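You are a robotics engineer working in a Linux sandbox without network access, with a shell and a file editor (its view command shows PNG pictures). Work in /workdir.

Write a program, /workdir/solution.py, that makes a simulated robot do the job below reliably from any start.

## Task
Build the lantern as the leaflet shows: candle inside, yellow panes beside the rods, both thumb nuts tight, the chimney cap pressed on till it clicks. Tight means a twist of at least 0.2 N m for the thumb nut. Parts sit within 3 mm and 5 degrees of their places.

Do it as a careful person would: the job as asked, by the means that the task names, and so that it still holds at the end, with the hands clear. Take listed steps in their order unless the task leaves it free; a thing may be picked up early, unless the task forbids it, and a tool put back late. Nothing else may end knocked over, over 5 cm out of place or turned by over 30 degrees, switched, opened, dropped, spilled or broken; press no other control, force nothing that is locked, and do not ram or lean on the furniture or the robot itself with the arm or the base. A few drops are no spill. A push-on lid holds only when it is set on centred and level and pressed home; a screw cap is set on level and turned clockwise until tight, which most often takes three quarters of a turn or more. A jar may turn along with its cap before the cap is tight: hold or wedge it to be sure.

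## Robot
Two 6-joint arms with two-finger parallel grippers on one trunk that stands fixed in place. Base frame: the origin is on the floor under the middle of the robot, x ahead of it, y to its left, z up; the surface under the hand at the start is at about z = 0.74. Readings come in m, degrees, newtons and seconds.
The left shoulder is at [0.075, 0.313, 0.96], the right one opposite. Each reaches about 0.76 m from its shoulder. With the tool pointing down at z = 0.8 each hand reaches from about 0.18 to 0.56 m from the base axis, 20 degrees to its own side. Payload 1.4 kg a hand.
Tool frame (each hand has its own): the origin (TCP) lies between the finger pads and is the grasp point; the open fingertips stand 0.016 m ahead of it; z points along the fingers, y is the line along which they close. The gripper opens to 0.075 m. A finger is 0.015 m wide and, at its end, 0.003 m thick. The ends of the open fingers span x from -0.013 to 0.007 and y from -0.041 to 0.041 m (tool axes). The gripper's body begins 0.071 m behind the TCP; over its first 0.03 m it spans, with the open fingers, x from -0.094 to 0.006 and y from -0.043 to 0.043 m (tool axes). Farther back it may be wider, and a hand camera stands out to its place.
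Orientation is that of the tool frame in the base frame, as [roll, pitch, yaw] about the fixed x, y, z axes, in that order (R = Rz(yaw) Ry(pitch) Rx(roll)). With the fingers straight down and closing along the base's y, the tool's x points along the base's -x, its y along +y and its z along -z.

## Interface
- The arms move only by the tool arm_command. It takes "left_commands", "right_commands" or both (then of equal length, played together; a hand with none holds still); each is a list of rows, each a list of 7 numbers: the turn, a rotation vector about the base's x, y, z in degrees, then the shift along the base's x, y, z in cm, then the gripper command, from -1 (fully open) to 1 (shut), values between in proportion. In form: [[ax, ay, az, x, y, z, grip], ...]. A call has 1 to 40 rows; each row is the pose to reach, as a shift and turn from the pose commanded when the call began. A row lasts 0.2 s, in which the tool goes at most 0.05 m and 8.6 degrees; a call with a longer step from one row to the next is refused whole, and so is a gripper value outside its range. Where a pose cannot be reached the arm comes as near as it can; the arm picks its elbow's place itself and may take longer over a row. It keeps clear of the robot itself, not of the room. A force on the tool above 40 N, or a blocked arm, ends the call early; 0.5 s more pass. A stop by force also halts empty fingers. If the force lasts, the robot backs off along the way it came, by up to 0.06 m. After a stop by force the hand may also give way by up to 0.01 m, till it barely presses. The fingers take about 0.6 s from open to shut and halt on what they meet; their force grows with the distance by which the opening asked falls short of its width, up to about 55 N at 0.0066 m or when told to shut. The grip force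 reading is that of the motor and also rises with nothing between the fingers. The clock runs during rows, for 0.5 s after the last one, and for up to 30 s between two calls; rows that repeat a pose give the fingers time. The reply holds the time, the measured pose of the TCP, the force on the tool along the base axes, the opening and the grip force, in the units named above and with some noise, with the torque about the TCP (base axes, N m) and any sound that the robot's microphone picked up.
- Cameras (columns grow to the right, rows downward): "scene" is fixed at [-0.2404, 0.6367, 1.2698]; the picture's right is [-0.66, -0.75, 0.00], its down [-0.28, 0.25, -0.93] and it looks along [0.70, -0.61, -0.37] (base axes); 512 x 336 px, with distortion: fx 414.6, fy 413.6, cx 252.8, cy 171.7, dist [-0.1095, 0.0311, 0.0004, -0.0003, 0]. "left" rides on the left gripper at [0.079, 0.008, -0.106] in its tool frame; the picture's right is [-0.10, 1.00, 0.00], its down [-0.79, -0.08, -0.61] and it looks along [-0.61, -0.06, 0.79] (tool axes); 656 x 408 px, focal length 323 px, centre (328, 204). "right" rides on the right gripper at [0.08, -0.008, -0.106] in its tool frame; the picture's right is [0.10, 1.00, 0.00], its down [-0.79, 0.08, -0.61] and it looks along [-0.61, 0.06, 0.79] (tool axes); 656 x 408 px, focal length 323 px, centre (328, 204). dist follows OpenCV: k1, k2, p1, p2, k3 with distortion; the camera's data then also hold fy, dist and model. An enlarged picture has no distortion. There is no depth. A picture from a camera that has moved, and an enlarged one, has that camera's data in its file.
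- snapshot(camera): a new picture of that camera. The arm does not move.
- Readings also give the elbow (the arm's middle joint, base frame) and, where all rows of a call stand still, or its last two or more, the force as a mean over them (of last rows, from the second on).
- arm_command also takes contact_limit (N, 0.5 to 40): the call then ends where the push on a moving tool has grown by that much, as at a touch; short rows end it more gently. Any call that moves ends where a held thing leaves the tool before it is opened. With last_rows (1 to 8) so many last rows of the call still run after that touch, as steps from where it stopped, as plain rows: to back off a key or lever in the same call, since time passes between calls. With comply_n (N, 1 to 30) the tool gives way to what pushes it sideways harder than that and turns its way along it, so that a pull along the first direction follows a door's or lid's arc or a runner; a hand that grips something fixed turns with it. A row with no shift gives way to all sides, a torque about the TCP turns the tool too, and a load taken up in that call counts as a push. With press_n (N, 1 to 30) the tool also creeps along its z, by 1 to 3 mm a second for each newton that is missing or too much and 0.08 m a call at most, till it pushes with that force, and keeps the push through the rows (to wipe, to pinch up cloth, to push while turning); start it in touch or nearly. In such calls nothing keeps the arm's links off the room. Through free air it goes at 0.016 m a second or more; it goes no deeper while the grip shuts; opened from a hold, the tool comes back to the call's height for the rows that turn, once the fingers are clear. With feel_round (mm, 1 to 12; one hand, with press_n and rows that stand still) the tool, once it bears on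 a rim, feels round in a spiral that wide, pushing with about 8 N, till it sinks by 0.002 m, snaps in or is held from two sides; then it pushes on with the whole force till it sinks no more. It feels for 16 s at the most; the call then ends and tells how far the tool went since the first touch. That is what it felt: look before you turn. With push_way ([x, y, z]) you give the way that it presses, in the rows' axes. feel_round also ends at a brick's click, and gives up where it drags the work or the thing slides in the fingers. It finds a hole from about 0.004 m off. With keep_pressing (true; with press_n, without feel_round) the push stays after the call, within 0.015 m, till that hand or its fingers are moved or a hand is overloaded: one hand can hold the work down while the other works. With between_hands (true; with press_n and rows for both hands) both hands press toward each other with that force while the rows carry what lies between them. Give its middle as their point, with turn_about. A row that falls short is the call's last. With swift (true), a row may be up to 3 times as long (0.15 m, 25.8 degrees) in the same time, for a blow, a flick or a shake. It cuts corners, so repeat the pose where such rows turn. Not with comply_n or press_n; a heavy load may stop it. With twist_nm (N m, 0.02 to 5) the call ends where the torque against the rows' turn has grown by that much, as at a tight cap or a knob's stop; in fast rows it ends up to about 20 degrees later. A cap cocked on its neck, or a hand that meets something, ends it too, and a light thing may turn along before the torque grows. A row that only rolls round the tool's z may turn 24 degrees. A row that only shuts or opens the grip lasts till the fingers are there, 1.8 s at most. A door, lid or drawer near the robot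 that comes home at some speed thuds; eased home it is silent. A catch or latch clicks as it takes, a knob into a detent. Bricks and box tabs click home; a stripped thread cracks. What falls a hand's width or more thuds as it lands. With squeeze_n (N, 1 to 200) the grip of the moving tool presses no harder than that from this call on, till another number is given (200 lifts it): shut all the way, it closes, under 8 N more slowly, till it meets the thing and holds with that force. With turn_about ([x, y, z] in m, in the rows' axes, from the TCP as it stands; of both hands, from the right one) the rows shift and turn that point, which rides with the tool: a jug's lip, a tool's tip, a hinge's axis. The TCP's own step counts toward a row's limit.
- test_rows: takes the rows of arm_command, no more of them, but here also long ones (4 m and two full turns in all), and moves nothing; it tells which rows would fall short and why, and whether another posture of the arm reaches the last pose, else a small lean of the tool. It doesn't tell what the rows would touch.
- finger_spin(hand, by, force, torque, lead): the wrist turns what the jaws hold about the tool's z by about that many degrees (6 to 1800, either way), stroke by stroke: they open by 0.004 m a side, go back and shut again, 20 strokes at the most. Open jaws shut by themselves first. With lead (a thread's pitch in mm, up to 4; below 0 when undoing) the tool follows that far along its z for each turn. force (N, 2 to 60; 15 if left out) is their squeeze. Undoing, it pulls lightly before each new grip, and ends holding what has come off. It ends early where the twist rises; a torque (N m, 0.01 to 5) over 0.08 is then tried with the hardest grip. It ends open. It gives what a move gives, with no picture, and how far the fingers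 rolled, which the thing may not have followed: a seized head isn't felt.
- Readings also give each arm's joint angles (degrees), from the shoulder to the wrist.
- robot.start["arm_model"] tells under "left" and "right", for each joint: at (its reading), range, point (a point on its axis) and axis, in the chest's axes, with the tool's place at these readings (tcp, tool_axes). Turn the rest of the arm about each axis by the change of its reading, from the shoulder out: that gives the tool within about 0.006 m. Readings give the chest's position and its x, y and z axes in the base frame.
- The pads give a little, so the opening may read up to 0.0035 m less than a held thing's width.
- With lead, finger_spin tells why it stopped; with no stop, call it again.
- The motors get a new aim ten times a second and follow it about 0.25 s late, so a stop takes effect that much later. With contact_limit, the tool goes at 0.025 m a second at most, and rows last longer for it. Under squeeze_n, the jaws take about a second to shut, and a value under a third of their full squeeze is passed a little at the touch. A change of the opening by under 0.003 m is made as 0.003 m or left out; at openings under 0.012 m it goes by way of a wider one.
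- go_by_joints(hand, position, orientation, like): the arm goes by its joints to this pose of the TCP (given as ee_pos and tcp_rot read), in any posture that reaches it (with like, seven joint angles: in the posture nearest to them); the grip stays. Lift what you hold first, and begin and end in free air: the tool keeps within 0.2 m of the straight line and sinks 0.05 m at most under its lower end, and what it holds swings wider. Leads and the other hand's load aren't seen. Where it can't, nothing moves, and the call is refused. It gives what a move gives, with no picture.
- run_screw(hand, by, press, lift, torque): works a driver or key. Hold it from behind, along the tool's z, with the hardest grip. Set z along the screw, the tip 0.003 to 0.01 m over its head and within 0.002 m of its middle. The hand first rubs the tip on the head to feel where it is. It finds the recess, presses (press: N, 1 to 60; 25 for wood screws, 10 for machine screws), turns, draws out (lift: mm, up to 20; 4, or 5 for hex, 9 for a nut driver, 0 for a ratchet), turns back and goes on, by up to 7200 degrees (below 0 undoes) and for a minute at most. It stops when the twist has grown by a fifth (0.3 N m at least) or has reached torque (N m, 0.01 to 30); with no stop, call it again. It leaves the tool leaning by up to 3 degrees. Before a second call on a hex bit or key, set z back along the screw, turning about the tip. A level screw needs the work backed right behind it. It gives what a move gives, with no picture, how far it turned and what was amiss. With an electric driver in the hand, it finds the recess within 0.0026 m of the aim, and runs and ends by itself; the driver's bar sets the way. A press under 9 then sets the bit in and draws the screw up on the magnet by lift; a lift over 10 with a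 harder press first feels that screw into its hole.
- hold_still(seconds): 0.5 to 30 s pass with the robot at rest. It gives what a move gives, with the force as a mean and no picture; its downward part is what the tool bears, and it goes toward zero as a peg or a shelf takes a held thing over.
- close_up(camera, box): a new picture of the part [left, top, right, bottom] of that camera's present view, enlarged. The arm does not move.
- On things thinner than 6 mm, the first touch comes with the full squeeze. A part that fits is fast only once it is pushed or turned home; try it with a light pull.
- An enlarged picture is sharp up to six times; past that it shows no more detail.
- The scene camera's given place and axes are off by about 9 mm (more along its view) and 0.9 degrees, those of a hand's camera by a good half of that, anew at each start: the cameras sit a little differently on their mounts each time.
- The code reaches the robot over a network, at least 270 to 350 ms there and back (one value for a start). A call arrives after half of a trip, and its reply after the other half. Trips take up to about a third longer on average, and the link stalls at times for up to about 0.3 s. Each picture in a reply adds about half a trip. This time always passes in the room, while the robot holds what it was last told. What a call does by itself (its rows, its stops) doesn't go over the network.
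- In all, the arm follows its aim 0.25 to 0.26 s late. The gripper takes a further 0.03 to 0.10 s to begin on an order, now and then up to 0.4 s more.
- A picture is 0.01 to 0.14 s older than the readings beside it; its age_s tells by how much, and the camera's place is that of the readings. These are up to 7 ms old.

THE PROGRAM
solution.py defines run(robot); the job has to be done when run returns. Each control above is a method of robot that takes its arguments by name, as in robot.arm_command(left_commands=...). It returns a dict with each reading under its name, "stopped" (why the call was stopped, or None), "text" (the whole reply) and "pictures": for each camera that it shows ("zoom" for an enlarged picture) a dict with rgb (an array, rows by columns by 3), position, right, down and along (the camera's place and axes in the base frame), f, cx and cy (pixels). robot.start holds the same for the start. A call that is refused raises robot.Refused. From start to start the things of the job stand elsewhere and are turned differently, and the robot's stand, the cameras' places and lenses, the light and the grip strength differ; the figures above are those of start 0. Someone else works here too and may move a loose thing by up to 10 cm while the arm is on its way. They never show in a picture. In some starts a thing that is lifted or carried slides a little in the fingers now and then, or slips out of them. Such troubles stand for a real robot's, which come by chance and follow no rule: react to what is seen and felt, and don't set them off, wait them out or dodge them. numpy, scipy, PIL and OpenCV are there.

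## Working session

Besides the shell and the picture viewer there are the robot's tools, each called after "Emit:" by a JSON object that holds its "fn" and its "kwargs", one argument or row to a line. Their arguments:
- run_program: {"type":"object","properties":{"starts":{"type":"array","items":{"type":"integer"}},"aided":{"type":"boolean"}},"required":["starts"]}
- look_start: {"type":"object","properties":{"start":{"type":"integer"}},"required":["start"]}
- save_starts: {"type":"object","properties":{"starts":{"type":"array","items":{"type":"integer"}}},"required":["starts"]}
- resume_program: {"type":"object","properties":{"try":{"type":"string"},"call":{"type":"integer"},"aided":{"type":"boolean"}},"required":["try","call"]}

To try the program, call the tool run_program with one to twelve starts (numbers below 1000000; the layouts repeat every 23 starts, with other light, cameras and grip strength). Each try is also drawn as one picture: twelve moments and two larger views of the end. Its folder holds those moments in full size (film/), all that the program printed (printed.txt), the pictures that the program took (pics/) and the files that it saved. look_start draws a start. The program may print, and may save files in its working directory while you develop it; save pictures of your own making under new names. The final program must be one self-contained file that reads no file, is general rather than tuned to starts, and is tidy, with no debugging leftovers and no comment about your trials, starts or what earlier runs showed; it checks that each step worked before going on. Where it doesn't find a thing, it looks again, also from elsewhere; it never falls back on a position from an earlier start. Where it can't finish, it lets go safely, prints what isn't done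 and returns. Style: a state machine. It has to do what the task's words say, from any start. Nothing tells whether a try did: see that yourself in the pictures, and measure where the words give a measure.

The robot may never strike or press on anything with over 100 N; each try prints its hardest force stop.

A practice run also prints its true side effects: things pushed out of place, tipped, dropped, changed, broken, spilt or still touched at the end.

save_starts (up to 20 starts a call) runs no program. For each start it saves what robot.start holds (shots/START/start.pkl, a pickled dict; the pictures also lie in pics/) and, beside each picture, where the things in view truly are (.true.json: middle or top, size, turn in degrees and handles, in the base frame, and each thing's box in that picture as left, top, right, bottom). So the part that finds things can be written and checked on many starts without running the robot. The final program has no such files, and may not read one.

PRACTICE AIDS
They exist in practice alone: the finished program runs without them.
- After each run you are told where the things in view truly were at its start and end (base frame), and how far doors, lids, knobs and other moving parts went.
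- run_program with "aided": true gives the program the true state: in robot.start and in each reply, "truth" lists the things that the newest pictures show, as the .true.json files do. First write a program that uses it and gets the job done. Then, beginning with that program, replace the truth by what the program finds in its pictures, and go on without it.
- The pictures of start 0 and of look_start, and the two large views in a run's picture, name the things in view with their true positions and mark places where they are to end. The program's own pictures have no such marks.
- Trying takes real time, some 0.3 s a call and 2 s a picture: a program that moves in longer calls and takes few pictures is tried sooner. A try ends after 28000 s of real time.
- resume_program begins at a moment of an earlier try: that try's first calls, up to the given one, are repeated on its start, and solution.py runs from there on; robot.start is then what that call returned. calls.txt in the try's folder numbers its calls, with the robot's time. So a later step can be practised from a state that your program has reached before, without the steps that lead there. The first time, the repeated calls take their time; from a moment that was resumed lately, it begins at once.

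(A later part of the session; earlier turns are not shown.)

```bash
cd /workdir && cat src/55_arm.py src/60_workplace.py
```

```text
# ---------------------------------------------------------------- the arms


class Trouble(Exception):
    """A step went wrong in a way that another attempt may put right."""


Lens = namedtuple("Lens", "size f centre")


def read_tool(reply, hand):
    R = Rotation.from_euler("xyz", reply[f"{hand}_tcp_rot"], degrees=True).as_matrix()
    return pose(reply[f"{hand}_ee_pos"], R)


def read_camera(data):
    axes = np.column_stack([data["right"], data["down"], data["along"]])
    return pose(data["position"], Rotation.from_matrix(axes).as_matrix())


class Arm:
    """One arm. Its joints are springs with friction: forces are made by aiming past the wanted
    angles, and a fading shake frees the joints where the tool has to stand exactly."""

    SHAKE = vec(1, 1, -1, 1, 1, 1)
    FADE = (1, -0.85, 0.7, -0.6, 0.5, -0.4, 0.3, -0.2, 0.1, 0)
    GENTLY = 0.5
    OPEN = 75 * MM

    def __init__(self, robot, hand, calibration):
        self.robot, self.hand, self.calibration = robot, hand, calibration
        self.held, self.grip = None, -1.0
        data = robot.start["pictures"][hand]
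        self.lens = Lens(vec(*np.shape(data["rgb"])[1::-1]), data["f"], vec(data["cx"], data["cy"]))
        self.read(robot.start)
        self.take_stock()

    def read(self, reply):
        self.q = backward(self.hand, read_tool(reply, self.hand))
        self.opening = reply[f"{self.hand}_opening"]

    def take_stock(self):
        """Go on from the measured pose."""
        self.goal, self.commanded = self.q, forward(self.hand, self.q)

    @property
    def pose(self):
        return self.calibration.tool(self.hand, self.q)

    @property
    def aimed(self):
        """The pose that the tool was last sent to."""
        return self.calibration.tool(self.hand, self.goal)

    @property
    def camera(self):
        return self.calibration.camera(self.hand, self.q)

    @property
    def shape(self):
        return hand_shape(self.opening, True)

    def joints(self, T):
        return self.calibration.joints(self.hand, T)

    def room(self, T):
        return joint_room(self.joints(T))

    def aim(self, q, push=(0, 0, 0), at=(0, 0, 0)):
        """The pose to command so that at the angles q the tool bears its load and pushes."""
        torques = joint_torques(self.hand, q, push, at)
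        if self.held:
            centre = apply(self.held.local, self.held.shape.middle)
            torques += joint_torques(self.hand, q, Z * self.held.kind.weight, centre)
        return forward(self.hand, np.clip(q + torques / JOINT_SPRING, JOINT_LOW, JOINT_HIGH))

    def row(self, aim, start):
        rotation = turn_of(aim[:3, :3] @ start[:3, :3].T)
        return [float(v) for v in (*rotation, *100 * (origin(aim) - origin(start)), self.grip)]

    def play(self, joints, push=(0, 0, 0), at=(0, 0, 0), **options):
        self.goal = joints[-1]
        send({self: [self.aim(q, push, at) for q in joints]}, **options)

    def line(self, T, stride, start=None):
        """Joint angles along a straight line, a stride apart."""
        start = self.aimed if start is None else start
        step = step_between(start, T)
        count = int(max(length(step[:3]), length(step[3:]) * 4 * MM) / stride) + 1
        return [self.joints(between(start, T, (k + 1) / count)) for k in range(count)]

    def move(self, T, stride=15 * MM, **options):
        self.play(self.line(T, stride), **options)

    def settle(self, lead_in, size=1.0):
        """Go along the joint angles and come to rest exactly on the last; for free air only."""
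        q = lead_in[-1]
        self.play([*lead_in, *(q + size * f * self.SHAKE for f in self.FADE)])
        miss = self.q - q
        trust = np.clip(np.abs(miss).max() / 0.3 - 0.3, 0.2, 1)
        self.commanded = forward(self.hand, backward(self.hand, self.commanded) + trust * miss)
        return length(origin(self.pose) - origin(self.aimed))

    def grip_for(self, opening):
        return float(np.clip(1 - 2 * opening / self.OPEN, -1, 1))

    def set_fingers(self, opening, **options):
        self.grip = self.grip_for(opening)
        self.play([self.goal], **options)

    def shut(self, squeeze):
        self.set_fingers(0, squeeze_n=squeeze)
        self.play([self.goal] * 2)


def send(moves, **options):
    """Command each arm's list of poses, all arms together, with one or more rows for a pose."""
    arms = list(moves)
    stages = [[arm.commanded for arm in arms]]
    for aims in zip(*moves.values()):
        pairs = list(zip(stages[-1], aims))
        steps = np.array([step_between(*pair) for pair in pairs]).reshape(-1, 2, 3)
        count = int((np.linalg.norm(steps, axis=2) / (0.045, 7.5)).max()) + 1
        stages += [[between(*pair, (k + 1) / count) for pair in pairs] for k in range(count)]
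    while len(stages) > 1:
        rows = np.array([[arm.row(aim, arm.commanded) for arm, aim in zip(arms, aims)]
                         for aims in stages[1:41]])
        count = int((np.linalg.norm(rows[:, :, :3], axis=2).max(1) < 120).cumprod().sum())
        commands = {f"{arm.hand}_commands": rows[:count, k].tolist() for k, arm in enumerate(arms)}
        reply, stages = arms[0].robot.arm_command(**commands, **options), stages[count:]
        stopped = reply["stopped"] or next((key for key in reply if "out of reach" in key), None)
        for arm, aim in zip(arms, stages[0]):
            arm.commanded = aim
            arm.read(reply)
            if stopped:
                arm.take_stock()
        if stopped:
            raise Trouble(stopped)
# ---------------------------------------------------------------- the workplace


class Thing:
    """A part or a fixture; it rides on its parent, which may be another thing or an arm."""

    def __init__(self, kind, T, parent=None):
        self.kind, self.shape = kind, kind.shape
        self.parent, self.local, self.fitted, self.lost = parent, T, False, False

    @property
    def pose(self):
        return self.local if self.parent is None else self.parent.pose @ self.local

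    @property
    def centre(self):
        return apply(self.pose, self.shape.middle)

    def put(self, T, parent=None):
        self.local, self.parent = T if parent is None else inverse(parent.pose) @ T, parent


class Workplace:
    """The two arms and the things that are known to be around them; plans moves between them."""

    MARGIN = 22 * MM
    CLEAR_SIGHT = 20.0

    def __init__(self, robot):
        self.robot = robot
        self.calibration = Calibration({
            hand: inverse(read_tool(robot.start, hand)) @ read_camera(robot.start["pictures"][hand])
            for hand in ROOTS})
        self.left, self.right = self.arms = [Arm(robot, hand, self.calibration) for hand in ROOTS]
        self.things = []

    def other(self, arm):
        return self.right if arm is self.left else self.left

    def named(self, name):
        return [thing for thing in self.things if thing.kind.name == name]

    @property
    def base(self):
        return self.named("base")[0]

    def group(self, thing):
        """A thing with all that rides on it."""
        return [other for other in self.things if thing in (other, other.parent)]

    def obstacles(self, *ignored):
        return [Blocker(PLATFORM, np.eye(4), 0),
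                *(Blocker(thing.shape, thing.pose, 0) for thing in self.things if thing not in ignored)]

    def other_hand(self, arm):
        other = self.other(arm)
        return Blocker(other.shape, other.pose, 30 * MM)

    def gap(self, bodies, T, obstacles, limit=MARGIN):
        """How far bodies (shape and pose on the tool) stay from everything, the tool being at T."""
        gap = limit
        for shape, local in bodies:
            place = T @ local
            gap = min(gap, apply(place, shape.corners)[:, 2].min() - TABLE)
            for other in obstacles:
                reach = max(gap, 1 * MM) + other.margin
                gap = min(gap, gap_between(shape, place, other.shape, other.pose, reach) - other.margin)
        return gap

    @staticmethod
    def bodies(arm):
        return [(arm.shape, np.eye(4))] + ([(arm.held.shape, arm.held.local)] if arm.held else [])

    def route(self, arm, goal):
        """Joint angles that take the tool to the goal, as high over things as is needed."""
        bodies, obstacles = self.bodies(arm), [*self.obstacles(arm.held), self.other_hand(arm)]
        ends = [arm.aimed, goal]
        end_gaps = [self.gap(bodies, T, obstacles) - 3 * MM for T in ends]
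        if end_gaps[1] < -3 * MM:
            return None

        def free(q):
            T = self.calibration.tool(arm.hand, q)
            needed = min(self.MARGIN, *(gap + 0.15 * length(origin(T) - origin(end))
                                        for gap, end in zip(end_gaps, ends)))
            return joint_room(q) > 0 and self.gap(bodies, T, obstacles) > needed - 0.1 * MM

        low = min(T[2, 3] for T in ends)
        for height, inward in [(0, 0), *itertools.product(np.arange(low + 0.03, 1.13, 0.03), (0, 0.07))]:
            up, down = (self.raised(arm, T, height, inward) for T in ends)
            first, last = arm.joints(up), arm.joints(down)
            count = int(np.abs((last - first) / (4, 4, 4, 5, 6, 7)).max()) + 1
            path = [*arm.line(up, 22 * MM), *np.linspace(first, last, count + 1)[1:],
                    *arm.line(ends[1], 22 * MM, down)]
            path = path if height else path[1:-1]
            if all(free(q) for q in path[::2]) and all(free(q) for q in path[1::2]):
                return path
        return None

    @staticmethod
    def raised(arm, T, height, inward):
        """The pose T lifted to a height and drawn toward the shoulder, as far as reach demands."""
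        T = shifted(T, Z * max(0, height - T[2, 3]))
        back = unit(level(ROOTS[arm.hand] - origin(T)))
        if arm.room(shifted(T, back * inward)) > 2:
            T = shifted(T, back * inward)
        for _ in range(12):
            if not height or arm.joints(T)[2] > JOINT_LOW[2] + 2:
                break
            T = shifted(T, back * 10 * MM)
        return T

    def travel(self, arm, T, exact=False, ask_way=True):
        path = self.route(arm, T)
        if path is None and ask_way:
            self.park(self.other(arm))
            path = self.route(arm, T)
        if path is None:
            raise Trouble(f"no free way for the {arm.hand} arm")
        if exact:
            arm.settle(path)
        else:
            arm.play(path)

    def park(self, arm):
        T = pose((0.29, ROOTS[arm.hand][1], 1.04), tool_axes(0, 20))
        if length(origin(T) - origin(arm.aimed)) > 20 * MM:
            self.travel(arm, T, ask_way=False)

    def vantage(self, arm, subject, points, distance, elevation, azimuth=None, tried=(), others=()):
        """A pose of the tool from which its camera shows the points, unlike the views tried."""
        target, mount = points.mean(0), self.calibration.mount(arm.hand)
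        if azimuth is None:
            azimuth = heading(target - ROOTS[arm.hand])
        options = []
        for turned_by, steep, stretch in itertools.product(
                range(-120, 121, 15), range(24, 90, 8), (0.8, 1, 1.2, 1.45, 1.75)):
            sight = toward(azimuth + turned_by, -steep)
            cost = (turned_by / 35) ** 2 + ((steep - elevation) / 16) ** 2 + (math.log(stretch) / 0.3) ** 2
            cost += sum(8 * math.exp((sight @ old - 1) / 0.06) for old in tried)
            options.append((cost, azimuth + turned_by, steep, target - sight * distance * stretch))
        bodies, obstacles = self.bodies(arm), [*self.obstacles(arm.held), *others]
        blockers = [*self.blockers(arm, subject)[1:], *(other._replace(margin=0) for other in others)]
        best, least = None, math.inf
        for cost, yaw, steep, eye in sorted(options, key=lambda option: option[0]):
            if cost >= least:
                break
            R = tool_axes(yaw, 90 - steep - self.CLEAR_SIGHT)
            T = pose(eye - R @ origin(mount), R)
            if arm.room(T) > 5 and self.gap(bodies, T, obstacles, 0.03) > 0.029:
                cost += 12 * hidden(eye, points, blockers).mean()
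                if cost < least:
                    best, least = T, cost
        if best is None:
            raise Trouble(f"no place for the {arm.hand} arm to look from")
        return best

    def blockers(self, arm, subject):
        """What may hide the subject's things from an arm's camera."""
        other = self.other(arm)
        return [Blocker(other.shape, other.pose, 6 * MM),
                *(Blocker(thing.shape, thing.pose, 1 * MM) for thing in self.things
                  if thing not in subject and thing.shape is not BOARD)]

    def look(self, arm, points=None, most=4.0):
        """A picture from the arm's camera, enlarged as far as the points stay in it."""
        if points is None:
            data = self.robot.snapshot(camera=arm.hand)["pictures"][arm.hand]
        else:
            box = zoom_box(arm.lens, arm.camera, points, most)
            data = self.robot.close_up(camera=arm.hand, box=box)["pictures"]["zoom"]
        given = self.calibration.given_mounts[arm.hand]
        arm.q = backward(arm.hand, read_camera(data) @ inverse(given))
        picture = Picture(data, arm.camera)
        picture.mask_out(hand_shape(arm.opening), arm.pose, picture.f / 60)
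        picture.tag = (arm.hand, self.robot.calls, arm.q)  #DBG
        return picture


def zoom_box(lens, place, points, most):
    size, seen = lens.size, apply(inverse(place), points)
    pixels = seen[:, :2] / np.maximum(seen[:, 2:], 0.02) * lens.f + lens.centre
    low, high = np.clip(pixels.min(0) - 14, 0, size), np.clip(pixels.max(0) + 14, 0, size)
    half = size / 2 * np.clip(((high - low) / size).max(), 1 / most, 0.98)
    middle = np.clip((low + high) / 2, half, size - half)
    return [float(v) for v in (*(middle - half), *(middle + half))]
```

```bash
cd /workdir && cat src/65_finding.py
```

```text
# ---------------------------------------------------------------- finding things

REGION = vec(0.14, -0.62), vec(0.72, 0.6)
# Places from which a hand looks round: x, y, heading and tilt.
LOOKOUTS = {"left": [(0.28, 0.24, -8, 27), (0.29, 0.16, -20, 14), (0.29, 0.36, 5, 18), (0.24, 0.2, -30, 0)],
            "right": [(0.28, -0.17, 5, 26), (0.3, -0.16, 5, 13), (0.3, -0.34, 0, 18), (0.24, -0.2, 30, 0)]}


def attitudes(kind, step):
    """The ways in which a part may lie."""
    spins = np.arange(0, kind.spin or 1, step)
    found = [turn(Z * spin) for spin in spins]
    for lean in kind.leans[1:]:
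        headings = np.arange(0, 1 if lean == 180 else 360, step if lean > 45 else 2 * step)
        found += [turn(Z * way) @ turn(Y * lean) for way in headings]
    return found


def spots_of(kind, picture, within):
    """Spots in the patches of a part's colour that a picture shows within a mask."""
    height, least = TABLE + min(kind.shape.extent[2], 0.03), min(0.2 * kind.shape.radius ** 2, 3e-4)
    mask = (picture.colours[kind.colours[0]] & within).astype(np.uint8)
    mask = cv2.morphologyEx(mask, cv2.MORPH_OPEN, np.ones((3, 3), np.uint8))
    labels = cv2.connectedComponents(mask)[1]
    v, u = np.nonzero(labels)
    spots, labels = picture.at_height(np.column_stack([u, v]), height), labels[v, u]
    areas = picture.local(spots)[:, 2] ** 3 / (picture.eye[2] - height) / picture.f ** 2
    inside = ((spots[:, :2] > REGION[0]) & (spots[:, :2] < REGION[1])).all(1)
    found = []
    for label in np.nonzero(np.bincount(labels, areas * inside) > least)[0]:
        patch, area = spots[inside & (labels == label)], areas[inside & (labels == label)]
        cells = ((patch - patch.min(0)) // 0.065).astype(int) @ (1, 100, 0)
        found += [patch[cells == cell].mean(0) for cell in np.unique(cells)
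                  if area[cells == cell].sum() > least]
    return found


class Finder(Workplace):
    """Finds things in the pictures of the hand cameras and keeps the calibration up to date."""

    def see_fingers(self, arm):
        given, shape = self.calibration.given_mounts[arm.hand], hand_shape(arm.opening)
        data = self.robot.snapshot(camera=arm.hand)["pictures"][arm.hand]
        picture = Picture(data, given, 0.05 * MM)
        guesses = [pose(Z * depth * MM) for depth in (-12, -4, 4, 12)]
        start = best_first(search(picture, shape, guesses, 40, 4, keep_height=False))[0][1]
        fit = fit_edges([picture], shape, np.eye(4), spread(5 * MM, 0.35), [start], (20, 12, 6, 3))
        note("fingers", [picture], shape, fit)  #DBG
        if fit.share > 0.8:
            self.calibration.see_fingers(arm.hand, inverse(given) @ fit.pose, fit.info)
        return fit.share > 0.8

    def look_round(self, arm, number):
        """Go to a lookout and take a picture."""
        x, y, yaw, tilt = LOOKOUTS[arm.hand][number]
        T = pose((x, y, 1.0 + 0.002 * tilt), tool_axes(yaw, tilt))
        if length(step_between(arm.aimed, T) * (100, 100, 100, 1, 1, 1)) > 2:
            self.travel(arm, T)
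        picture = self.look(arm)
        picture.blockers = self.blockers(arm, ())
        return picture

    def floor(self, spot):
        """The height of what lies under a spot."""
        for name, top in (("base", 24), ("board", 10), ("rack", 10)):
            for thing in self.named(name):
                if (np.abs(apply(inverse(thing.pose), spot)[:2]) < thing.shape.extent[:2]).all():
                    return TABLE + top * MM
        return TABLE

    def resting(self, picture, shape, R, spot):
        """The pose of a part that is turned by R, rests on what is under it and is seen at a spot."""
        corners = (shape.corners - shape.middle) @ R.T
        foot = corners[corners[:, 2] < corners[:, 2].min() + 0.3 * MM].mean(0)
        pixel = picture.pixels(spot)
        spot = picture.at_height(pixel, TABLE + 5 * MM - foot[2])
        spot = picture.at_height(pixel, self.floor(spot + foot) - foot[2])
        return pose(spot - R @ shape.middle, R)

    def doubt(self, arm, T, shift, angle):
        """The covariance of a thing's seen pose, with so much doubt of its own."""
        return self.calibration.doubt(arm.hand, arm.q, T) + spread(shift, angle)

    def find_large(self, arm, picture, kind, shape):
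        """The best fit of one of the large, upright things in a picture."""
        guesses, within = [], picture.unclaimed()
        for spot in spots_of(kind, picture, within):
            place = vec(*spot[:2], self.floor(spot))
            guesses += [pose(place, R) for R in attitudes(kind, 10)]
        found = best_first(search(picture, shape, guesses, 54, 3))[:30]
        found = best_first([(score * picture.coloured(shape, T, kind.colours, within), T)
                            for score, T in found])
        best = None
        for _, T in found[:4]:
            doubt = self.doubt(arm, T, vec(12, 12, 3) * MM, vec(1, 1, 5))
            fit = locate(picture, shape, T, doubt, rounds=2)
            if picture.coloured(shape, fit.pose, kind.colours, within) > 0.55 and fit.count > 40:
                best = max(best or fit, fit, key=lambda f: f.share)
                if best.share > 0.88:
                    break
        note(f"large {kind.name}", [picture], shape, best)  #DBG
        return best if best and best.share > 0.6 else None

    def frame(self, thing):
        """A thing with what stands firmly on it: the things, and their joint shape."""
        things = [thing, *(other for other in self.group(thing)
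                           if other is not thing and other.shape in (POST, ROOF))]
        shape = Shape(thing.shape.smooth)
        for other in things:
            shape.add(other.shape, np.eye(4) if other is thing else other.local)
        return things, shape

    def anchor(self, arm, picture):
        """Place a picture by the base that it shows, and learn from the difference."""
        things, shape = self.frame(self.base)
        picture.blockers, picture.slack = self.blockers(arm, things), 0.1 * MM
        doubt = self.doubt(arm, self.base.pose, 0, 0)
        fit = locate(picture, shape, self.base.pose, doubt, rounds=5)
        good = fit.share > 0.78 and fit.count > 60
        note("anchor", [picture], shape, fit, step_between(self.base.pose, fit.pose), Quiet((self.base.pose, doubt)))  #DBG
        if good:
            seen = inverse(picture.place) @ fit.pose
            self.calibration.see_base(arm.hand, arm.q, seen, fit.info)
            picture.place = self.base.pose @ inverse(seen)
        picture.slack = 0.25 * MM if good else 1.5 * MM
        return good

    def lookouts(self, first):
        """Pictures from one lookout after the other, those of the given arm first."""
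        for arm in (first, self.other(first)):
            for number in range(len(LOOKOUTS[arm.hand])):
                yield arm, self.look_round(arm, number)

    def forget(self, thing):
        """Drop a thing and what rides on it from the known things; gives them all."""
        gone = self.group(thing)
        self.things = [other for other in self.things if other not in gone]
        return gone

    def find_base(self):
        if not self.named("base"):
            self.things.append(Thing(KINDS["base"], np.eye(4), self.calibration))
        base, shape = self.base, self.frame(self.base)[1]
        gone = self.forget(base)
        try:
            for arm, picture in self.lookouts(self.right):
                fit = self.find_large(arm, picture, base.kind, shape)
                if fit and fit.share > 0.75:
                    x, y, z = picture.at_height(picture.pixels(origin(fit.pose)), TABLE)
                    before = yaw_of(base.pose)
                    self.calibration.place_base(flat_pose(x, y, z, before + wrap(yaw_of(fit.pose) - before, 180)))
                    break
            else:
                raise Trouble("the base is nowhere to be seen")
        finally:
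            self.things += gone
        self.anchor(arm, picture)

    def view_base(self, arm, swing_by, elevation):
        things, shape = self.frame(self.base)
        points = apply(self.base.pose, shape.corners)
        azimuth = heading(self.base.centre - ROOTS[arm.hand]) + swing_by
        self.travel(arm, self.vantage(arm, things, points, 0.3, elevation, azimuth))
        return self.anchor(arm, self.look(arm, points, 2))

    def find_fixture(self, first, kind, shape):
        """The pose of a large thing, or None."""
        for arm, picture in self.lookouts(first):
            fit = self.find_large(arm, picture, kind, shape)
            if fit and fit.share > 0.75:
                return fit.pose
        return None

    def two_views(self, arm, spot, radius, tried):
        points = spot + radius * np.vstack([np.eye(3), -np.eye(3)]) * (0.4, 0.4, 0.1) + Z * 5 * MM
        pictures = []
        for elevation in (54, 36):
            self.travel(arm, self.vantage(arm, (), points, 0.24, elevation, tried=tried))
            picture = self.look(arm, spot + 2.5 * (points - spot), 3.5)
            picture.blockers = self.blockers(arm, ())
            pictures.append(picture)
            tried.append(unit(spot - picture.eye))
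        return pictures

    def candidates(self, picture, kinds):
        """Where small parts of these kinds may be, likeliest first."""
        within, found = picture.unclaimed(), []
        for kind in kinds:
            for spot in spots_of(kind, picture, within):
                guesses = [self.resting(picture, kind.shape, R, spot) for R in attitudes(kind, 30)]
                reach = 0.8 * kind.shape.radius * picture.f / length(spot - picture.eye)
                for score, T in best_first(search(picture, kind.shape, guesses, reach, 1))[:3]:
                    score *= picture.coloured(kind.shape, T, kind.colours, within)
                    found.append((score, apply(T, kind.shape.middle)))
        spots = []
        for score, spot in best_first(found):
            if score > 0.03 and all(length(spot - other) > 25 * MM for _, other in spots):
                spots.append((score, spot))
        return [spot for _, spot in spots]

    def identify(self, pictures, kinds, spot):
        """The part that two views of a spot show: its kind and its fit."""
        tried = []
        for kind in kinds:
            shape, turns, found = kind.shape, attitudes(kind, 15), []
            for picture in pictures:
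                guesses = [self.resting(picture, shape, R, spot) for R in turns]
                pixels_per_metre = picture.f / length(spot - picture.eye)
                scale = int(np.clip(shape.radius * pixels_per_metre / 20, 2, 4))
                found.append(search(picture, shape, guesses, 0.025 * pixels_per_metre, scale))
            ranked = best_first([(sum(score for score, _ in views), [T for _, T in views])
                                 for views in zip(*found)])
            for lean in kind.leans:
                for _, starts in [entry for entry in ranked if abs(lean_of(entry[1][0]) - lean) < 1][:2]:
                    doubt = spread(6 * MM, vec(1, 1, 8) * (10 if lean % 180 else 1))
                    fit = fit_edges(pictures, shape, between(*starts, 0.5), doubt, starts, (12, 8, 5, 3))
                    coloured = max(picture.coloured(shape, fit.pose, kind.colours, picture.clear > 0)
                                   for picture in pictures)
                    tried.append((fit.share * min(1, 2 * coloured) + 0.03 * (lean == 0), kind, fit))
        score, kind, fit = best_first(tried)[0]
        note(f"identify {kind.name}", pictures, kind.shape, fit, Quiet((spot,)), [(round(s, 2), k.name, round(lean_of(f.pose))) for s, k, f in best_first(tried)[:5]])  #DBG
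        return score, kind, fit.pose

    def examine(self, spot, kinds):
        """Look closely at a spot; gives the part that lies there, or None."""
        arm, tried = min(self.arms, key=lambda a: length(spot - ROOTS[a.hand])), []
        for _ in range(2):
            pictures = self.two_views(arm, spot, max(kind.shape.radius for kind in kinds) + 15 * MM, tried)
            score, kind, T = self.identify(pictures, kinds, spot)
            if score > 0.76:
                return Thing(kind, squared(kind, wick_up(pictures, T) if kind.shape is CANDLE else T))
            if score < 0.6:
                break
            spot = apply(T, kind.shape.middle)
        return None

    def find_small(self, wanted):
        """Look for parts, given as a list of names with one entry for each, till all are found."""
        wanted, examined = list(wanted), []
        for _, picture in self.lookouts(self.left if "post" in wanted else self.right):
            for colour in ("brass", "white", "red"):
                kinds = [KINDS[name] for name in sorted(set(wanted)) if KINDS[name].colours[0] == colour]
                count = sum(KINDS[name] in kinds for name in wanted)
                spots = [spot for spot in self.candidates(picture, kinds)
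                         if sum(length(spot - old) < 20 * MM for old in examined) < 2]
                for spot in spots[:count]:
                    if any(length(spot - thing.centre) < 20 * MM for thing in self.things):
                        continue
                    examined.append(spot)
                    thing = self.examine(spot, kinds)
                    if thing and thing.kind.name in wanted and not any(
                            length(thing.centre - other.centre) < 12 * MM for other in self.things):
                        wanted.remove(thing.kind.name)
                        self.things.append(thing)
                        say("found", thing.kind.name, thing.pose)  #DBG
            if not wanted:
                return
        raise Trouble(f"not to be seen: {', '.join(wanted)}")


def squared(kind, T):
    """The same pose of a round part, but with its y axis level."""
    axis = T[:3, 2]
    if kind.spin or abs(axis[2]) > 0.9999:
        return T
    across = unit(np.cross(Z, axis))
    return pose(origin(T), np.column_stack([np.cross(across, axis), across, axis]))


def wick_up(pictures, T):
    """Of a candle's two poses, end for end, the one in which the pictures show its wick."""
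    def evidence(P):
        wick = apply(P, [(0, 0, z * MM) for z in np.linspace(60.5, 65, 6)])
        seen = []
        for picture in pictures:
            pixels = picture.pixels(wick)
            shown = picture.shows(pixels) & ~hidden(picture.eye, wick, [*picture.blockers, Blocker(CANDLE, P, 0)])
            if shown.sum() > 3:
                size = int(3 * MM * picture.f / length(wick[0] - picture.eye)) | 1
                light = picture.tones[:, :, 0]
                around = cv2.morphologyEx(light, cv2.MORPH_CLOSE, np.ones((size, size)))
                thin = cv2.dilate(1 - (light + 0.01) / (around + 0.01), np.ones((size, size)))
                seen.append(np.median(sample(thin, pixels[shown][None])))
        return np.mean(seen) if seen else 0.3
    flipped = T @ pose(2 * CANDLE.middle, turn(Y * 180))
    say("wick", evidence(T), evidence(flipped), T)  #DBG
    return max(T, flipped, key=evidence)
```

```bash
cd /workdir && cat src/70_handling.py src/75_fitting.py src/80_job.py
```

```text
# ---------------------------------------------------------------- handling things

LIFT = 35 * MM
TILTS = (0, 10, -10, 20, -20, 30, -30, 45, -45, 60, -60, 75, -75, 90, -90, 120, -120, 135, -135)

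# grip: the tool's pose in the thing's frame; end: the pose that the thing is taken to.
Plan = namedtuple("Plan", "arm grip end")


def grips(kind, tilts):
    """The ways to hold a thing, best first: a cost, and the grips that its symmetry makes alike."""
    period, found = kind.spin or kind.sides, []
    sides = range(0, 360 if any(kind.hold[:2]) else period, kind.sides)
    for tilt, shallower, side in itertools.product(tilts, (0, 4), sides):
        R = tool_axes(side, tilt)
        G = pose((kind.hold - R[:, 2] * (kind.depth + shallower)) * MM, R)
        alike = [pose(R=turn(Z * spin)) @ G for spin in range(0, 360, period)]
        found.append(((tilt / 25) ** 2 + shallower, alike))
    return sorted(found, key=lambda entry: entry[0])


def wide_for(kind):
    """The opening with which the fingers go round a thing."""
    return min(Arm.OPEN, (kind.width + 22) * MM)


def narrow_for(kind):
    """The opening with which the fingers leave a thing."""
    return (kind.width + 12) * MM


def backed(T, kind):
    """The tool's pose T, drawn back till the fingers are clear of a thing."""
    top = kind.shape.corners[:, 2].max() - kind.hold[2] * MM
    return T @ pose(-Z * max(45 * MM, top + 28 * MM))


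def rise(T, height):
    return shifted(T, Z * height)


class Handler(Finder):
    """Takes hold of things, carries them and slides them over the table."""

    def strain(self, arm, kind, T, opening, obstacles, lift=0.0):
        """How awkward it is to hold something with the tool at T and to lift it from there;
        infinite if the arm or the room does not allow it."""
        poses, room, gap = [T, backed(T, kind), rise(T, lift)], math.inf, 12 * MM
        for P in poses:
            room = min(room, arm.room(P))
            if room < 3:
                return math.inf
        for P in poses:
            gap = self.gap([(hand_shape(opening, True), np.eye(4))], P, obstacles, gap)
            if gap < 1.5 * MM:
                return math.inf
        return 16 / room + 10 * MM / gap + (arm.joints(T)[5] / 90) ** 2

    def plan(self, thing, target, arms, tilts=TILTS, lift=LIFT):
        """The best way to take a thing to the target in one grip, or None."""
        kind, here = thing.kind, self.obstacles()
        there = [*self.obstacles(thing), Blocker(thing.shape, target, 0)]
        best, least = None, math.inf
        for (cost, alike), arm in itertools.product(grips(kind, tilts), arms):
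            if cost + 2 > least:
                break
            first = [self.strain(arm, kind, thing.pose @ G, wide_for(kind), here, LIFT) for G in alike]
            if cost + min(first) < least:
                last = [self.strain(arm, kind, target @ G, narrow_for(kind), there, lift) for G in alike]
                if cost + min(first) + min(last) < least:
                    grip, least = alike[np.argmin(first)], cost + min(first) + min(last)
                    best = Plan(arm, grip, target @ alike[np.argmin(last)] @ inverse(grip))
        return best

    def sweeps(self, thing, way):
        """The things that one would brush by sliding a thing through these poses."""
        return [other for other in self.things if other not in self.group(thing) and any(
            gap_between(thing.shape, T, other.shape, other.pose, 15 * MM) < 15 * MM for T in way)]

    def plan_slide(self, thing, way, arms):
        """The best plans, one for each arm, to slide a thing through the poses; None if there are none."""
        kind, group, choices = thing.kind, self.group(thing), []
        stages = [(T, [*self.obstacles(*group), *(Blocker(part.shape, T @ inverse(thing.pose) @ part.pose, 0)
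                                                  for part in group)])
                  for T in (way[0], way[-1], way[len(way) // 2])]
        for arm in arms:
            choices.append([])
            for cost, alike in grips(kind, (0, 10, 20, 30, 40, 50)):
                G = min(alike, key=lambda G: length(origin(way[-1] @ G) - ROOTS[arm.hand]))
                for T, obstacles in stages:
                    if cost < math.inf:
                        cost += self.strain(arm, kind, T @ G, wide_for(kind), obstacles) / 2
                if cost < math.inf:
                    choices[-1].append((cost, Plan(arm, G, way[-1])))
        hand = hand_shape(wide_for(kind), True)
        for team in sorted(itertools.product(*choices), key=lambda team: sum(cost for cost, _ in team)):
            places = [(plan.grip, backed(plan.grip, kind)) for _, plan in team]
            if len(team) == 1 or all(gap_between(hand, A, hand, B, 0.04) > 0.035
                                     for A, B in itertools.product(*places)):
                return [plan for _, plan in team]
        return None

    def refresh(self, arm, thing):
        """Look at a thing, or at what it stands in, and put its pose right; tells if it is there."""
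        whole = thing.parent if thing.parent in self.things else thing
        things, shape = self.frame(whole)
        picture = self.look(arm, apply(whole.pose, shape.corners), 3)
        if whole is self.base:
            return self.anchor(arm, picture)
        picture.blockers = self.blockers(arm, things)
        doubt = self.doubt(arm, whole.pose, vec(3, 3, 0.5) * MM, vec(0.5, 0.5, 2))
        fit = locate(picture, shape, whole.pose, doubt, enough=0.8)
        note(f"refresh {whole.kind.name}", [picture], shape, fit, step_between(whole.pose, fit.pose))  #DBG
        if fit.share < 0.68 or fit.count < 30:
            return False
        whole.put(fit.pose)
        return True

    def take_hold(self, thing, plans):
        kind = thing.kind
        for arm, grip, _ in plans:
            arm.grip = arm.grip_for(wide_for(kind))
            self.travel(arm, backed(thing.pose @ grip, kind), exact=True, ask_way=arm is plans[0].arm)
            if not self.refresh(arm, thing):
                thing.lost = True
                raise Trouble(f"the {kind.name} is not where it was")
        for arm, grip, _ in plans:
            T = thing.pose @ grip
            above = between(backed(T, kind), T, 0.2)
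            arm.settle([*arm.line(above, 10 * MM), *arm.line(T, 10 * MM, above)], Arm.GENTLY)
            say("at grasp", step_between(T, arm.pose))  #DBG
            arm.shut(kind.squeeze)
            say("shut", arm.opening, step_between(T, arm.pose))  #DBG
        if not all(-4 < plan.arm.opening / MM - kind.width < 3 for plan in plans):
            self.let_go(kind, *(plan.arm for plan in plans))
            thing.lost = True
            raise Trouble(f"the fingers missed the {kind.name}")

    def let_go(self, kind, *arms):
        """Take the strain off what the fingers hold, open them and draw back."""
        send({arm: [arm.aim(arm.q)] * 2 for arm in arms})
        for arm in arms:
            arm.goal, arm.held = arm.q, None
            arm.set_fingers(narrow_for(kind))
        for arm in arms:
            arm.move(backed(arm.aimed, kind), 8 * MM)

    def pick_up(self, thing, plan):
        arm = plan.arm
        self.take_hold(thing, [plan])
        thing.put(arm.pose @ centred(thing.kind, inverse(arm.pose) @ thing.pose, inverse(plan.grip)), arm)
        arm.held = thing
        arm.move(rise(arm.aimed, LIFT), 7 * MM)

    def slide(self, thing, way, plans):
        """Slide a thing through the poses, pulling as hard as its friction turns out to need."""
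        self.take_hold(thing, plans)
        arms, force = [plan.arm for plan in plans], thing.kind.weight / len(plans)
        grips_now = [inverse(thing.pose) @ arm.pose for arm in arms]
        for T in [*way[1:], *[way[-1]] * 4]:
            ends = [T @ grip for grip in grips_now]
            pulls = [level(origin(end) - origin(arm.pose)) for arm, end in zip(arms, ends)]
            if max(map(length, pulls)) < 5 * MM:
                continue
            low = Z * (0.5 * thing.kind.hold[2] * MM)
            send({arm: [arm.aim(arm.joints(between(arm.pose, end, share)), unit(pull) * force - Z, -low @ end[:3, :3])
                        for share in (0.25, 0.5, 0.75, 1, 1)] for arm, end, pull in zip(arms, ends, pulls)})
            lag = np.mean([(origin(end) - origin(arm.pose)) @ unit(pull) for arm, end, pull in zip(arms, ends, pulls)])
            force = float(np.clip(force + 90 * lag, 0, 12))
            say("slide", T, force, *(step_between(end, arm.pose) for arm, end in zip(arms, ends)), [a.opening for a in arms])  #DBG
        miss = np.mean([origin(arm.pose) - origin(end) for arm, end in zip(arms, ends)], axis=0)
        if thing is self.base:
            self.calibration.place_base(shifted(way[-1], level(miss)), 4 * MM, 3)
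        else:
            thing.put(shifted(way[-1], level(miss)))
        self.let_go(thing.kind, *arms)
        if not self.refresh(arms[0], thing):
            thing.lost = True
            raise Trouble(f"the {thing.kind.name} did not come along")


def centred(kind, found, planned):
    """Where a thing comes to lie in the tool's frame as the fingers shut on it."""
    point = apply(found, vec(*kind.hold) * MM) * (1, 0, 1)
    return pose(point - planned[:3, :3] @ kind.hold * MM, planned[:3, :3])
# ---------------------------------------------------------------- fitting parts

SPARE_SPOTS = [(0.3, -0.27), (0.3, -0.34), (0.24, -0.22), (0.3, -0.41), (0.3, 0.27), (0.3, 0.34)]

# Where the parts go on the base (x, y and z in millimetres, and yaw), how high above its place
# a part first meets the lantern, and the tilts of the tool with which it may be put there.
Fitting = namedtuple("Fitting", "places entry tilts")
FITTINGS = {
    "candle": Fitting([(0, 0, 24, 0)], 10 * MM, TILTS[:7]),
    "post": Fitting([(50 * i, 50 * j, 6, 0) for i, j in QUARTERS], 18 * MM, TILTS[:7]),
    "red pane": Fitting([(0, 50 * j, 24, 0) for j in SIDES], 106 * MM, TILTS[:7]),
    "yellow pane": Fitting([(50 * i, 0, 24, 90) for i in SIDES], 106 * MM, TILTS[:7]),
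    "roof": Fitting([(0, 0, 130, 0)], 16 * MM, TILTS[:7]),
    "nut": Fitting([(80.1 * i, 0, 133.4, 0) for i in SIDES], 12.6 * MM, (0,)),
    "cap": Fitting([(0, 0, 179.6, 0)], 12.4 * MM, (0,))}


def places_of(name):
    return [flat_pose(x * MM, y * MM, z * MM, yaw) for x, y, z, yaw in FITTINGS[name].places]


class Fitter(Handler):
    """Puts parts into their places, while the other hand's camera watches."""

    def spare_places(self, thing):
        """Free places on the table for a part: upright ones, then those in which it lies."""
        others = self.obstacles(thing)
        for lean, (x, y) in itertools.product((0, 90), SPARE_SPOTS):
            R = turn(Z * 90) @ turn(Y * lean) if lean else np.eye(3)
            low = (thing.shape.corners @ R.T)[:, 2].min()
            T = pose((x, y, TABLE - low), R)
            if min(gap_between(thing.shape, T, o.shape, o.pose, 0.04) for o in others) > 0.039:
                yield T

    def set_aside(self, thing):
        """Set a part down where it is out of the way and easy to take."""
        for target in self.spare_places(thing):
            plan = self.plan(thing, target, self.arms)
            if plan:
                self.pick_up(thing, plan)
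                self.put_down(plan.arm, plan.end)
                return
        raise Trouble(f"no way to take the {thing.kind.name}")

    def put_down(self, arm, T):
        thing = arm.held
        tool = T @ inverse(thing.local)
        self.travel(arm, rise(tool, 18 * MM), exact=True)
        arm.move(rise(tool, -4 * MM), 4 * MM)
        thing.put(shifted(T, level(origin(thing.pose) - origin(T))))
        self.let_go(thing.kind, arm)

    def fetch(self, things, place, arms):
        """Pick up one of the parts in a grip that suits its place on the base."""
        fitting = FITTINGS[things[0].kind.name]
        for _ in range(4):
            for thing in things:
                plan = self.plan(thing, self.base.pose @ place, arms, fitting.tilts, fitting.entry + LIFT / 2)
                if plan:
                    self.pick_up(thing, plan)
                    return plan.arm, inverse(self.base.pose) @ plan.end
            self.set_aside(things[0])
        raise Trouble(f"no grip suits the {things[0].kind.name}")

    def holding(self, arm, place, height):
        """The tool's pose that has the held part so high over its place."""
        return rise(self.base.pose @ place, height) @ inverse(arm.held.local)

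    def offset(self, arm, place):
        """Where the held part is from its place."""
        return origin(arm.held.pose) - origin(self.base.pose @ place)

    def stand_by(self, arm, place, height):
        """Bring the held part over its place, and the other hand to where it sees it."""
        thing, watcher, T = arm.held, self.other(arm), self.holding(arm, place, height)
        points = apply(T @ thing.local, thing.shape.skin)
        points = points[points[:, 2] < points[:, 2].min() + 30 * MM]
        azimuth = heading(self.base.centre - ROOTS[watcher.hand])
        view = self.vantage(watcher, [thing], points, 0.27, 38, azimuth, others=[Blocker(arm.shape, T, 25 * MM)])
        self.travel(arm, T, exact=True)
        self.travel(watcher, view)

    def measure(self, arm):
        """Find how the held part truly lies in the fingers."""
        thing, pictures = arm.held, []
        points = np.vstack([apply(thing.pose, thing.shape.corners), apply(self.base.pose, BASE.corners)])
        for viewer in (self.other(arm), arm):
            picture = self.look(viewer, points, 2.5)
            self.anchor(viewer, picture)
            pictures.append(picture)
        for viewer, picture in zip((self.other(arm), arm), pictures):
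            picture.blockers = self.blockers(viewer, [thing])
        T, doubt = thing.pose, spread(2.5 * MM, 1.5)
        starts = [locate(picture, thing.shape, T, doubt, 0.8).pose for picture in pictures]
        fit = fit_edges(pictures, thing.shape, T, doubt, starts, (6, 4, 3))
        note(f"measure {thing.kind.name}", pictures, thing.shape, fit, step_between(T, fit.pose), np.sqrt(np.diag(covariance(fit.info))), against_truth(self, thing, fit.pose))  #DBG
        if fit.share < 0.6:
            raise Trouble(f"the {thing.kind.name} is not seen in the fingers")
        thing.put(fit.pose, arm)

    def enter(self, arm, place):
        """Lower the held part till its lower end has gone into its place."""
        entry = FITTINGS[arm.held.kind.name].entry
        self.stand_by(arm, place, entry + 14 * MM)
        for _ in range(8):
            self.measure(arm)
            arm.settle(arm.line(self.holding(arm, place, entry + 5 * MM), 6 * MM), Arm.GENTLY)
            say("poised", self.offset(arm, place) * 1e3 - Z * entry * 1e3, (arm.q - arm.goal).round(2))  #DBG
            arm.move(self.holding(arm, place, entry - 8 * MM), 2.5 * MM)
            say("lowered", self.offset(arm, place) * 1e3 - Z * entry * 1e3, (arm.q - arm.goal).round(2))  #DBG
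            if self.offset(arm, place)[2] < entry - 3.5 * MM:
                return
            arm.move(self.holding(arm, place, entry + 10 * MM), 6 * MM)
        raise Trouble(f"the {arm.held.kind.name} does not go in")

    def lower_home(self, arm, place):
        thing = arm.held
        arm.move(self.holding(arm, place, -5 * MM), 6 * MM)
        say("home", self.offset(arm, place) * 1e3, (arm.q - arm.goal).round(2))  #DBG
        if self.offset(arm, place)[2] > 2 * MM:
            raise Trouble(f"the {thing.kind.name} does not go home")
        thing.parent, thing.local, thing.fitted = self.base, place, True
        self.let_go(thing.kind, arm)

    def open_places(self, name):
        taken = [origin(thing.local) for thing in self.named(name) if thing.fitted]
        return [T for T in places_of(name) if all(length(origin(T) - spot) > 20 * MM for spot in taken)]

    def loose(self, name):
        return [thing for thing in self.named(name) if not thing.fitted]
# ---------------------------------------------------------------- the job

WORK_SPOT = (0.285, -0.02)


class Job(Fitter):
    """The state machine: each state does one step and names the next."""

    def survey(self):
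        for arm in self.arms:
            self.see_fingers(arm)
        self.park(self.left)
        self.find_base()
        for arm in (self.right, self.left):
            for swing_by, elevation in ((0, 50), (-40, 45), (40, 55), (0, 72)):
                self.view_base(arm, swing_by, elevation)
            self.park(arm)
        self.find_rack()
        for name in ("roof", "board"):
            self.things.append(Thing(KINDS[name], self.find_fixture(self.right, KINDS[name], KINDS[name].shape)))
        self.find_small(["nut", "nut", "cap", "candle"])
        return "draw_base"

    def find_rack(self):
        full = Shape().add(RACK, np.eye(4))
        for x in RACK_ROW:
            full.add(POST, pose(vec(x, -66, 10) * MM))
        rack = Thing(KINDS["rack"], self.find_fixture(self.left, KINDS["rack"], full))
        self.things.append(rack)
        self.rack_home = rack.pose
        for x in RACK_ROW:
            self.things.append(Thing(KINDS["post"], pose(vec(x, -66, 10) * MM), rack))
            self.things.append(Thing(KINDS["red pane" if x > 0 else "yellow pane"], flat_pose(x * MM, 40 * MM, 10 * MM, 90), rack))

    def way_to_work(self):
        """Poses that take the base back toward the robot, then sideways and round to the work spot."""
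        (x, y, _), yaw = origin(self.base.pose), yaw_of(self.base.pose)
        askew = wrap(90 - yaw, 180)
        change = vec(WORK_SPOT[0] - x, WORK_SPOT[1] - y, askew - np.clip(askew, -12, 12))
        count = int(np.abs(change * (1, 1, 2 * MM)).sum() / 0.035) + 2
        return [flat_pose(x + change[0] * (1 - (1 - s) ** 2), y + change[1] * s ** 2, TABLE, yaw + change[2] * s ** 2)
                for s in np.linspace(0, 1, count)]

    def draw_base(self):
        way = self.way_to_work()
        miss = step_between(way[-1], way[0])
        say("base miss", miss)  #DBG
        if length(miss[:3]) < 12 * MM and abs(miss[5]) < 6:
            return "set_candle"
        in_the_way = self.sweeps(self.base, way)
        if in_the_way:
            self.set_aside(in_the_way[0])
            return "draw_base"
        for part in (way, way[:len(way) // 2 + 1]):
            plans = self.plan_slide(self.base, part, self.arms)
            if plans:
                self.slide(self.base, part, plans)
                return "draw_base"
        raise Trouble("no way to take hold of the base")

    def set_part(self, name, arms):
        """Put one more part of a kind in; tells if there was one left."""
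        places = self.open_places(name)
        if places:
            place = max(places, key=lambda T: length(apply(self.base.pose, origin(T)) - ROOTS[arms[0].hand]))
            things = sorted(self.loose(name), key=lambda thing: thing.centre[0])
            arm, place = self.fetch(things, place, arms)
            checkpoint(self, f"holding {name}", arm.hand, place)  #DBG
            self.enter(arm, place)
            self.lower_home(arm, place)
        return bool(places)

    def set_candle(self):
        return "set_candle" if self.set_part("candle", [self.right, self.left]) else "set_posts"

    def set_posts(self):
        return "set_posts" if self.set_part("post", [self.left]) else "done"
```

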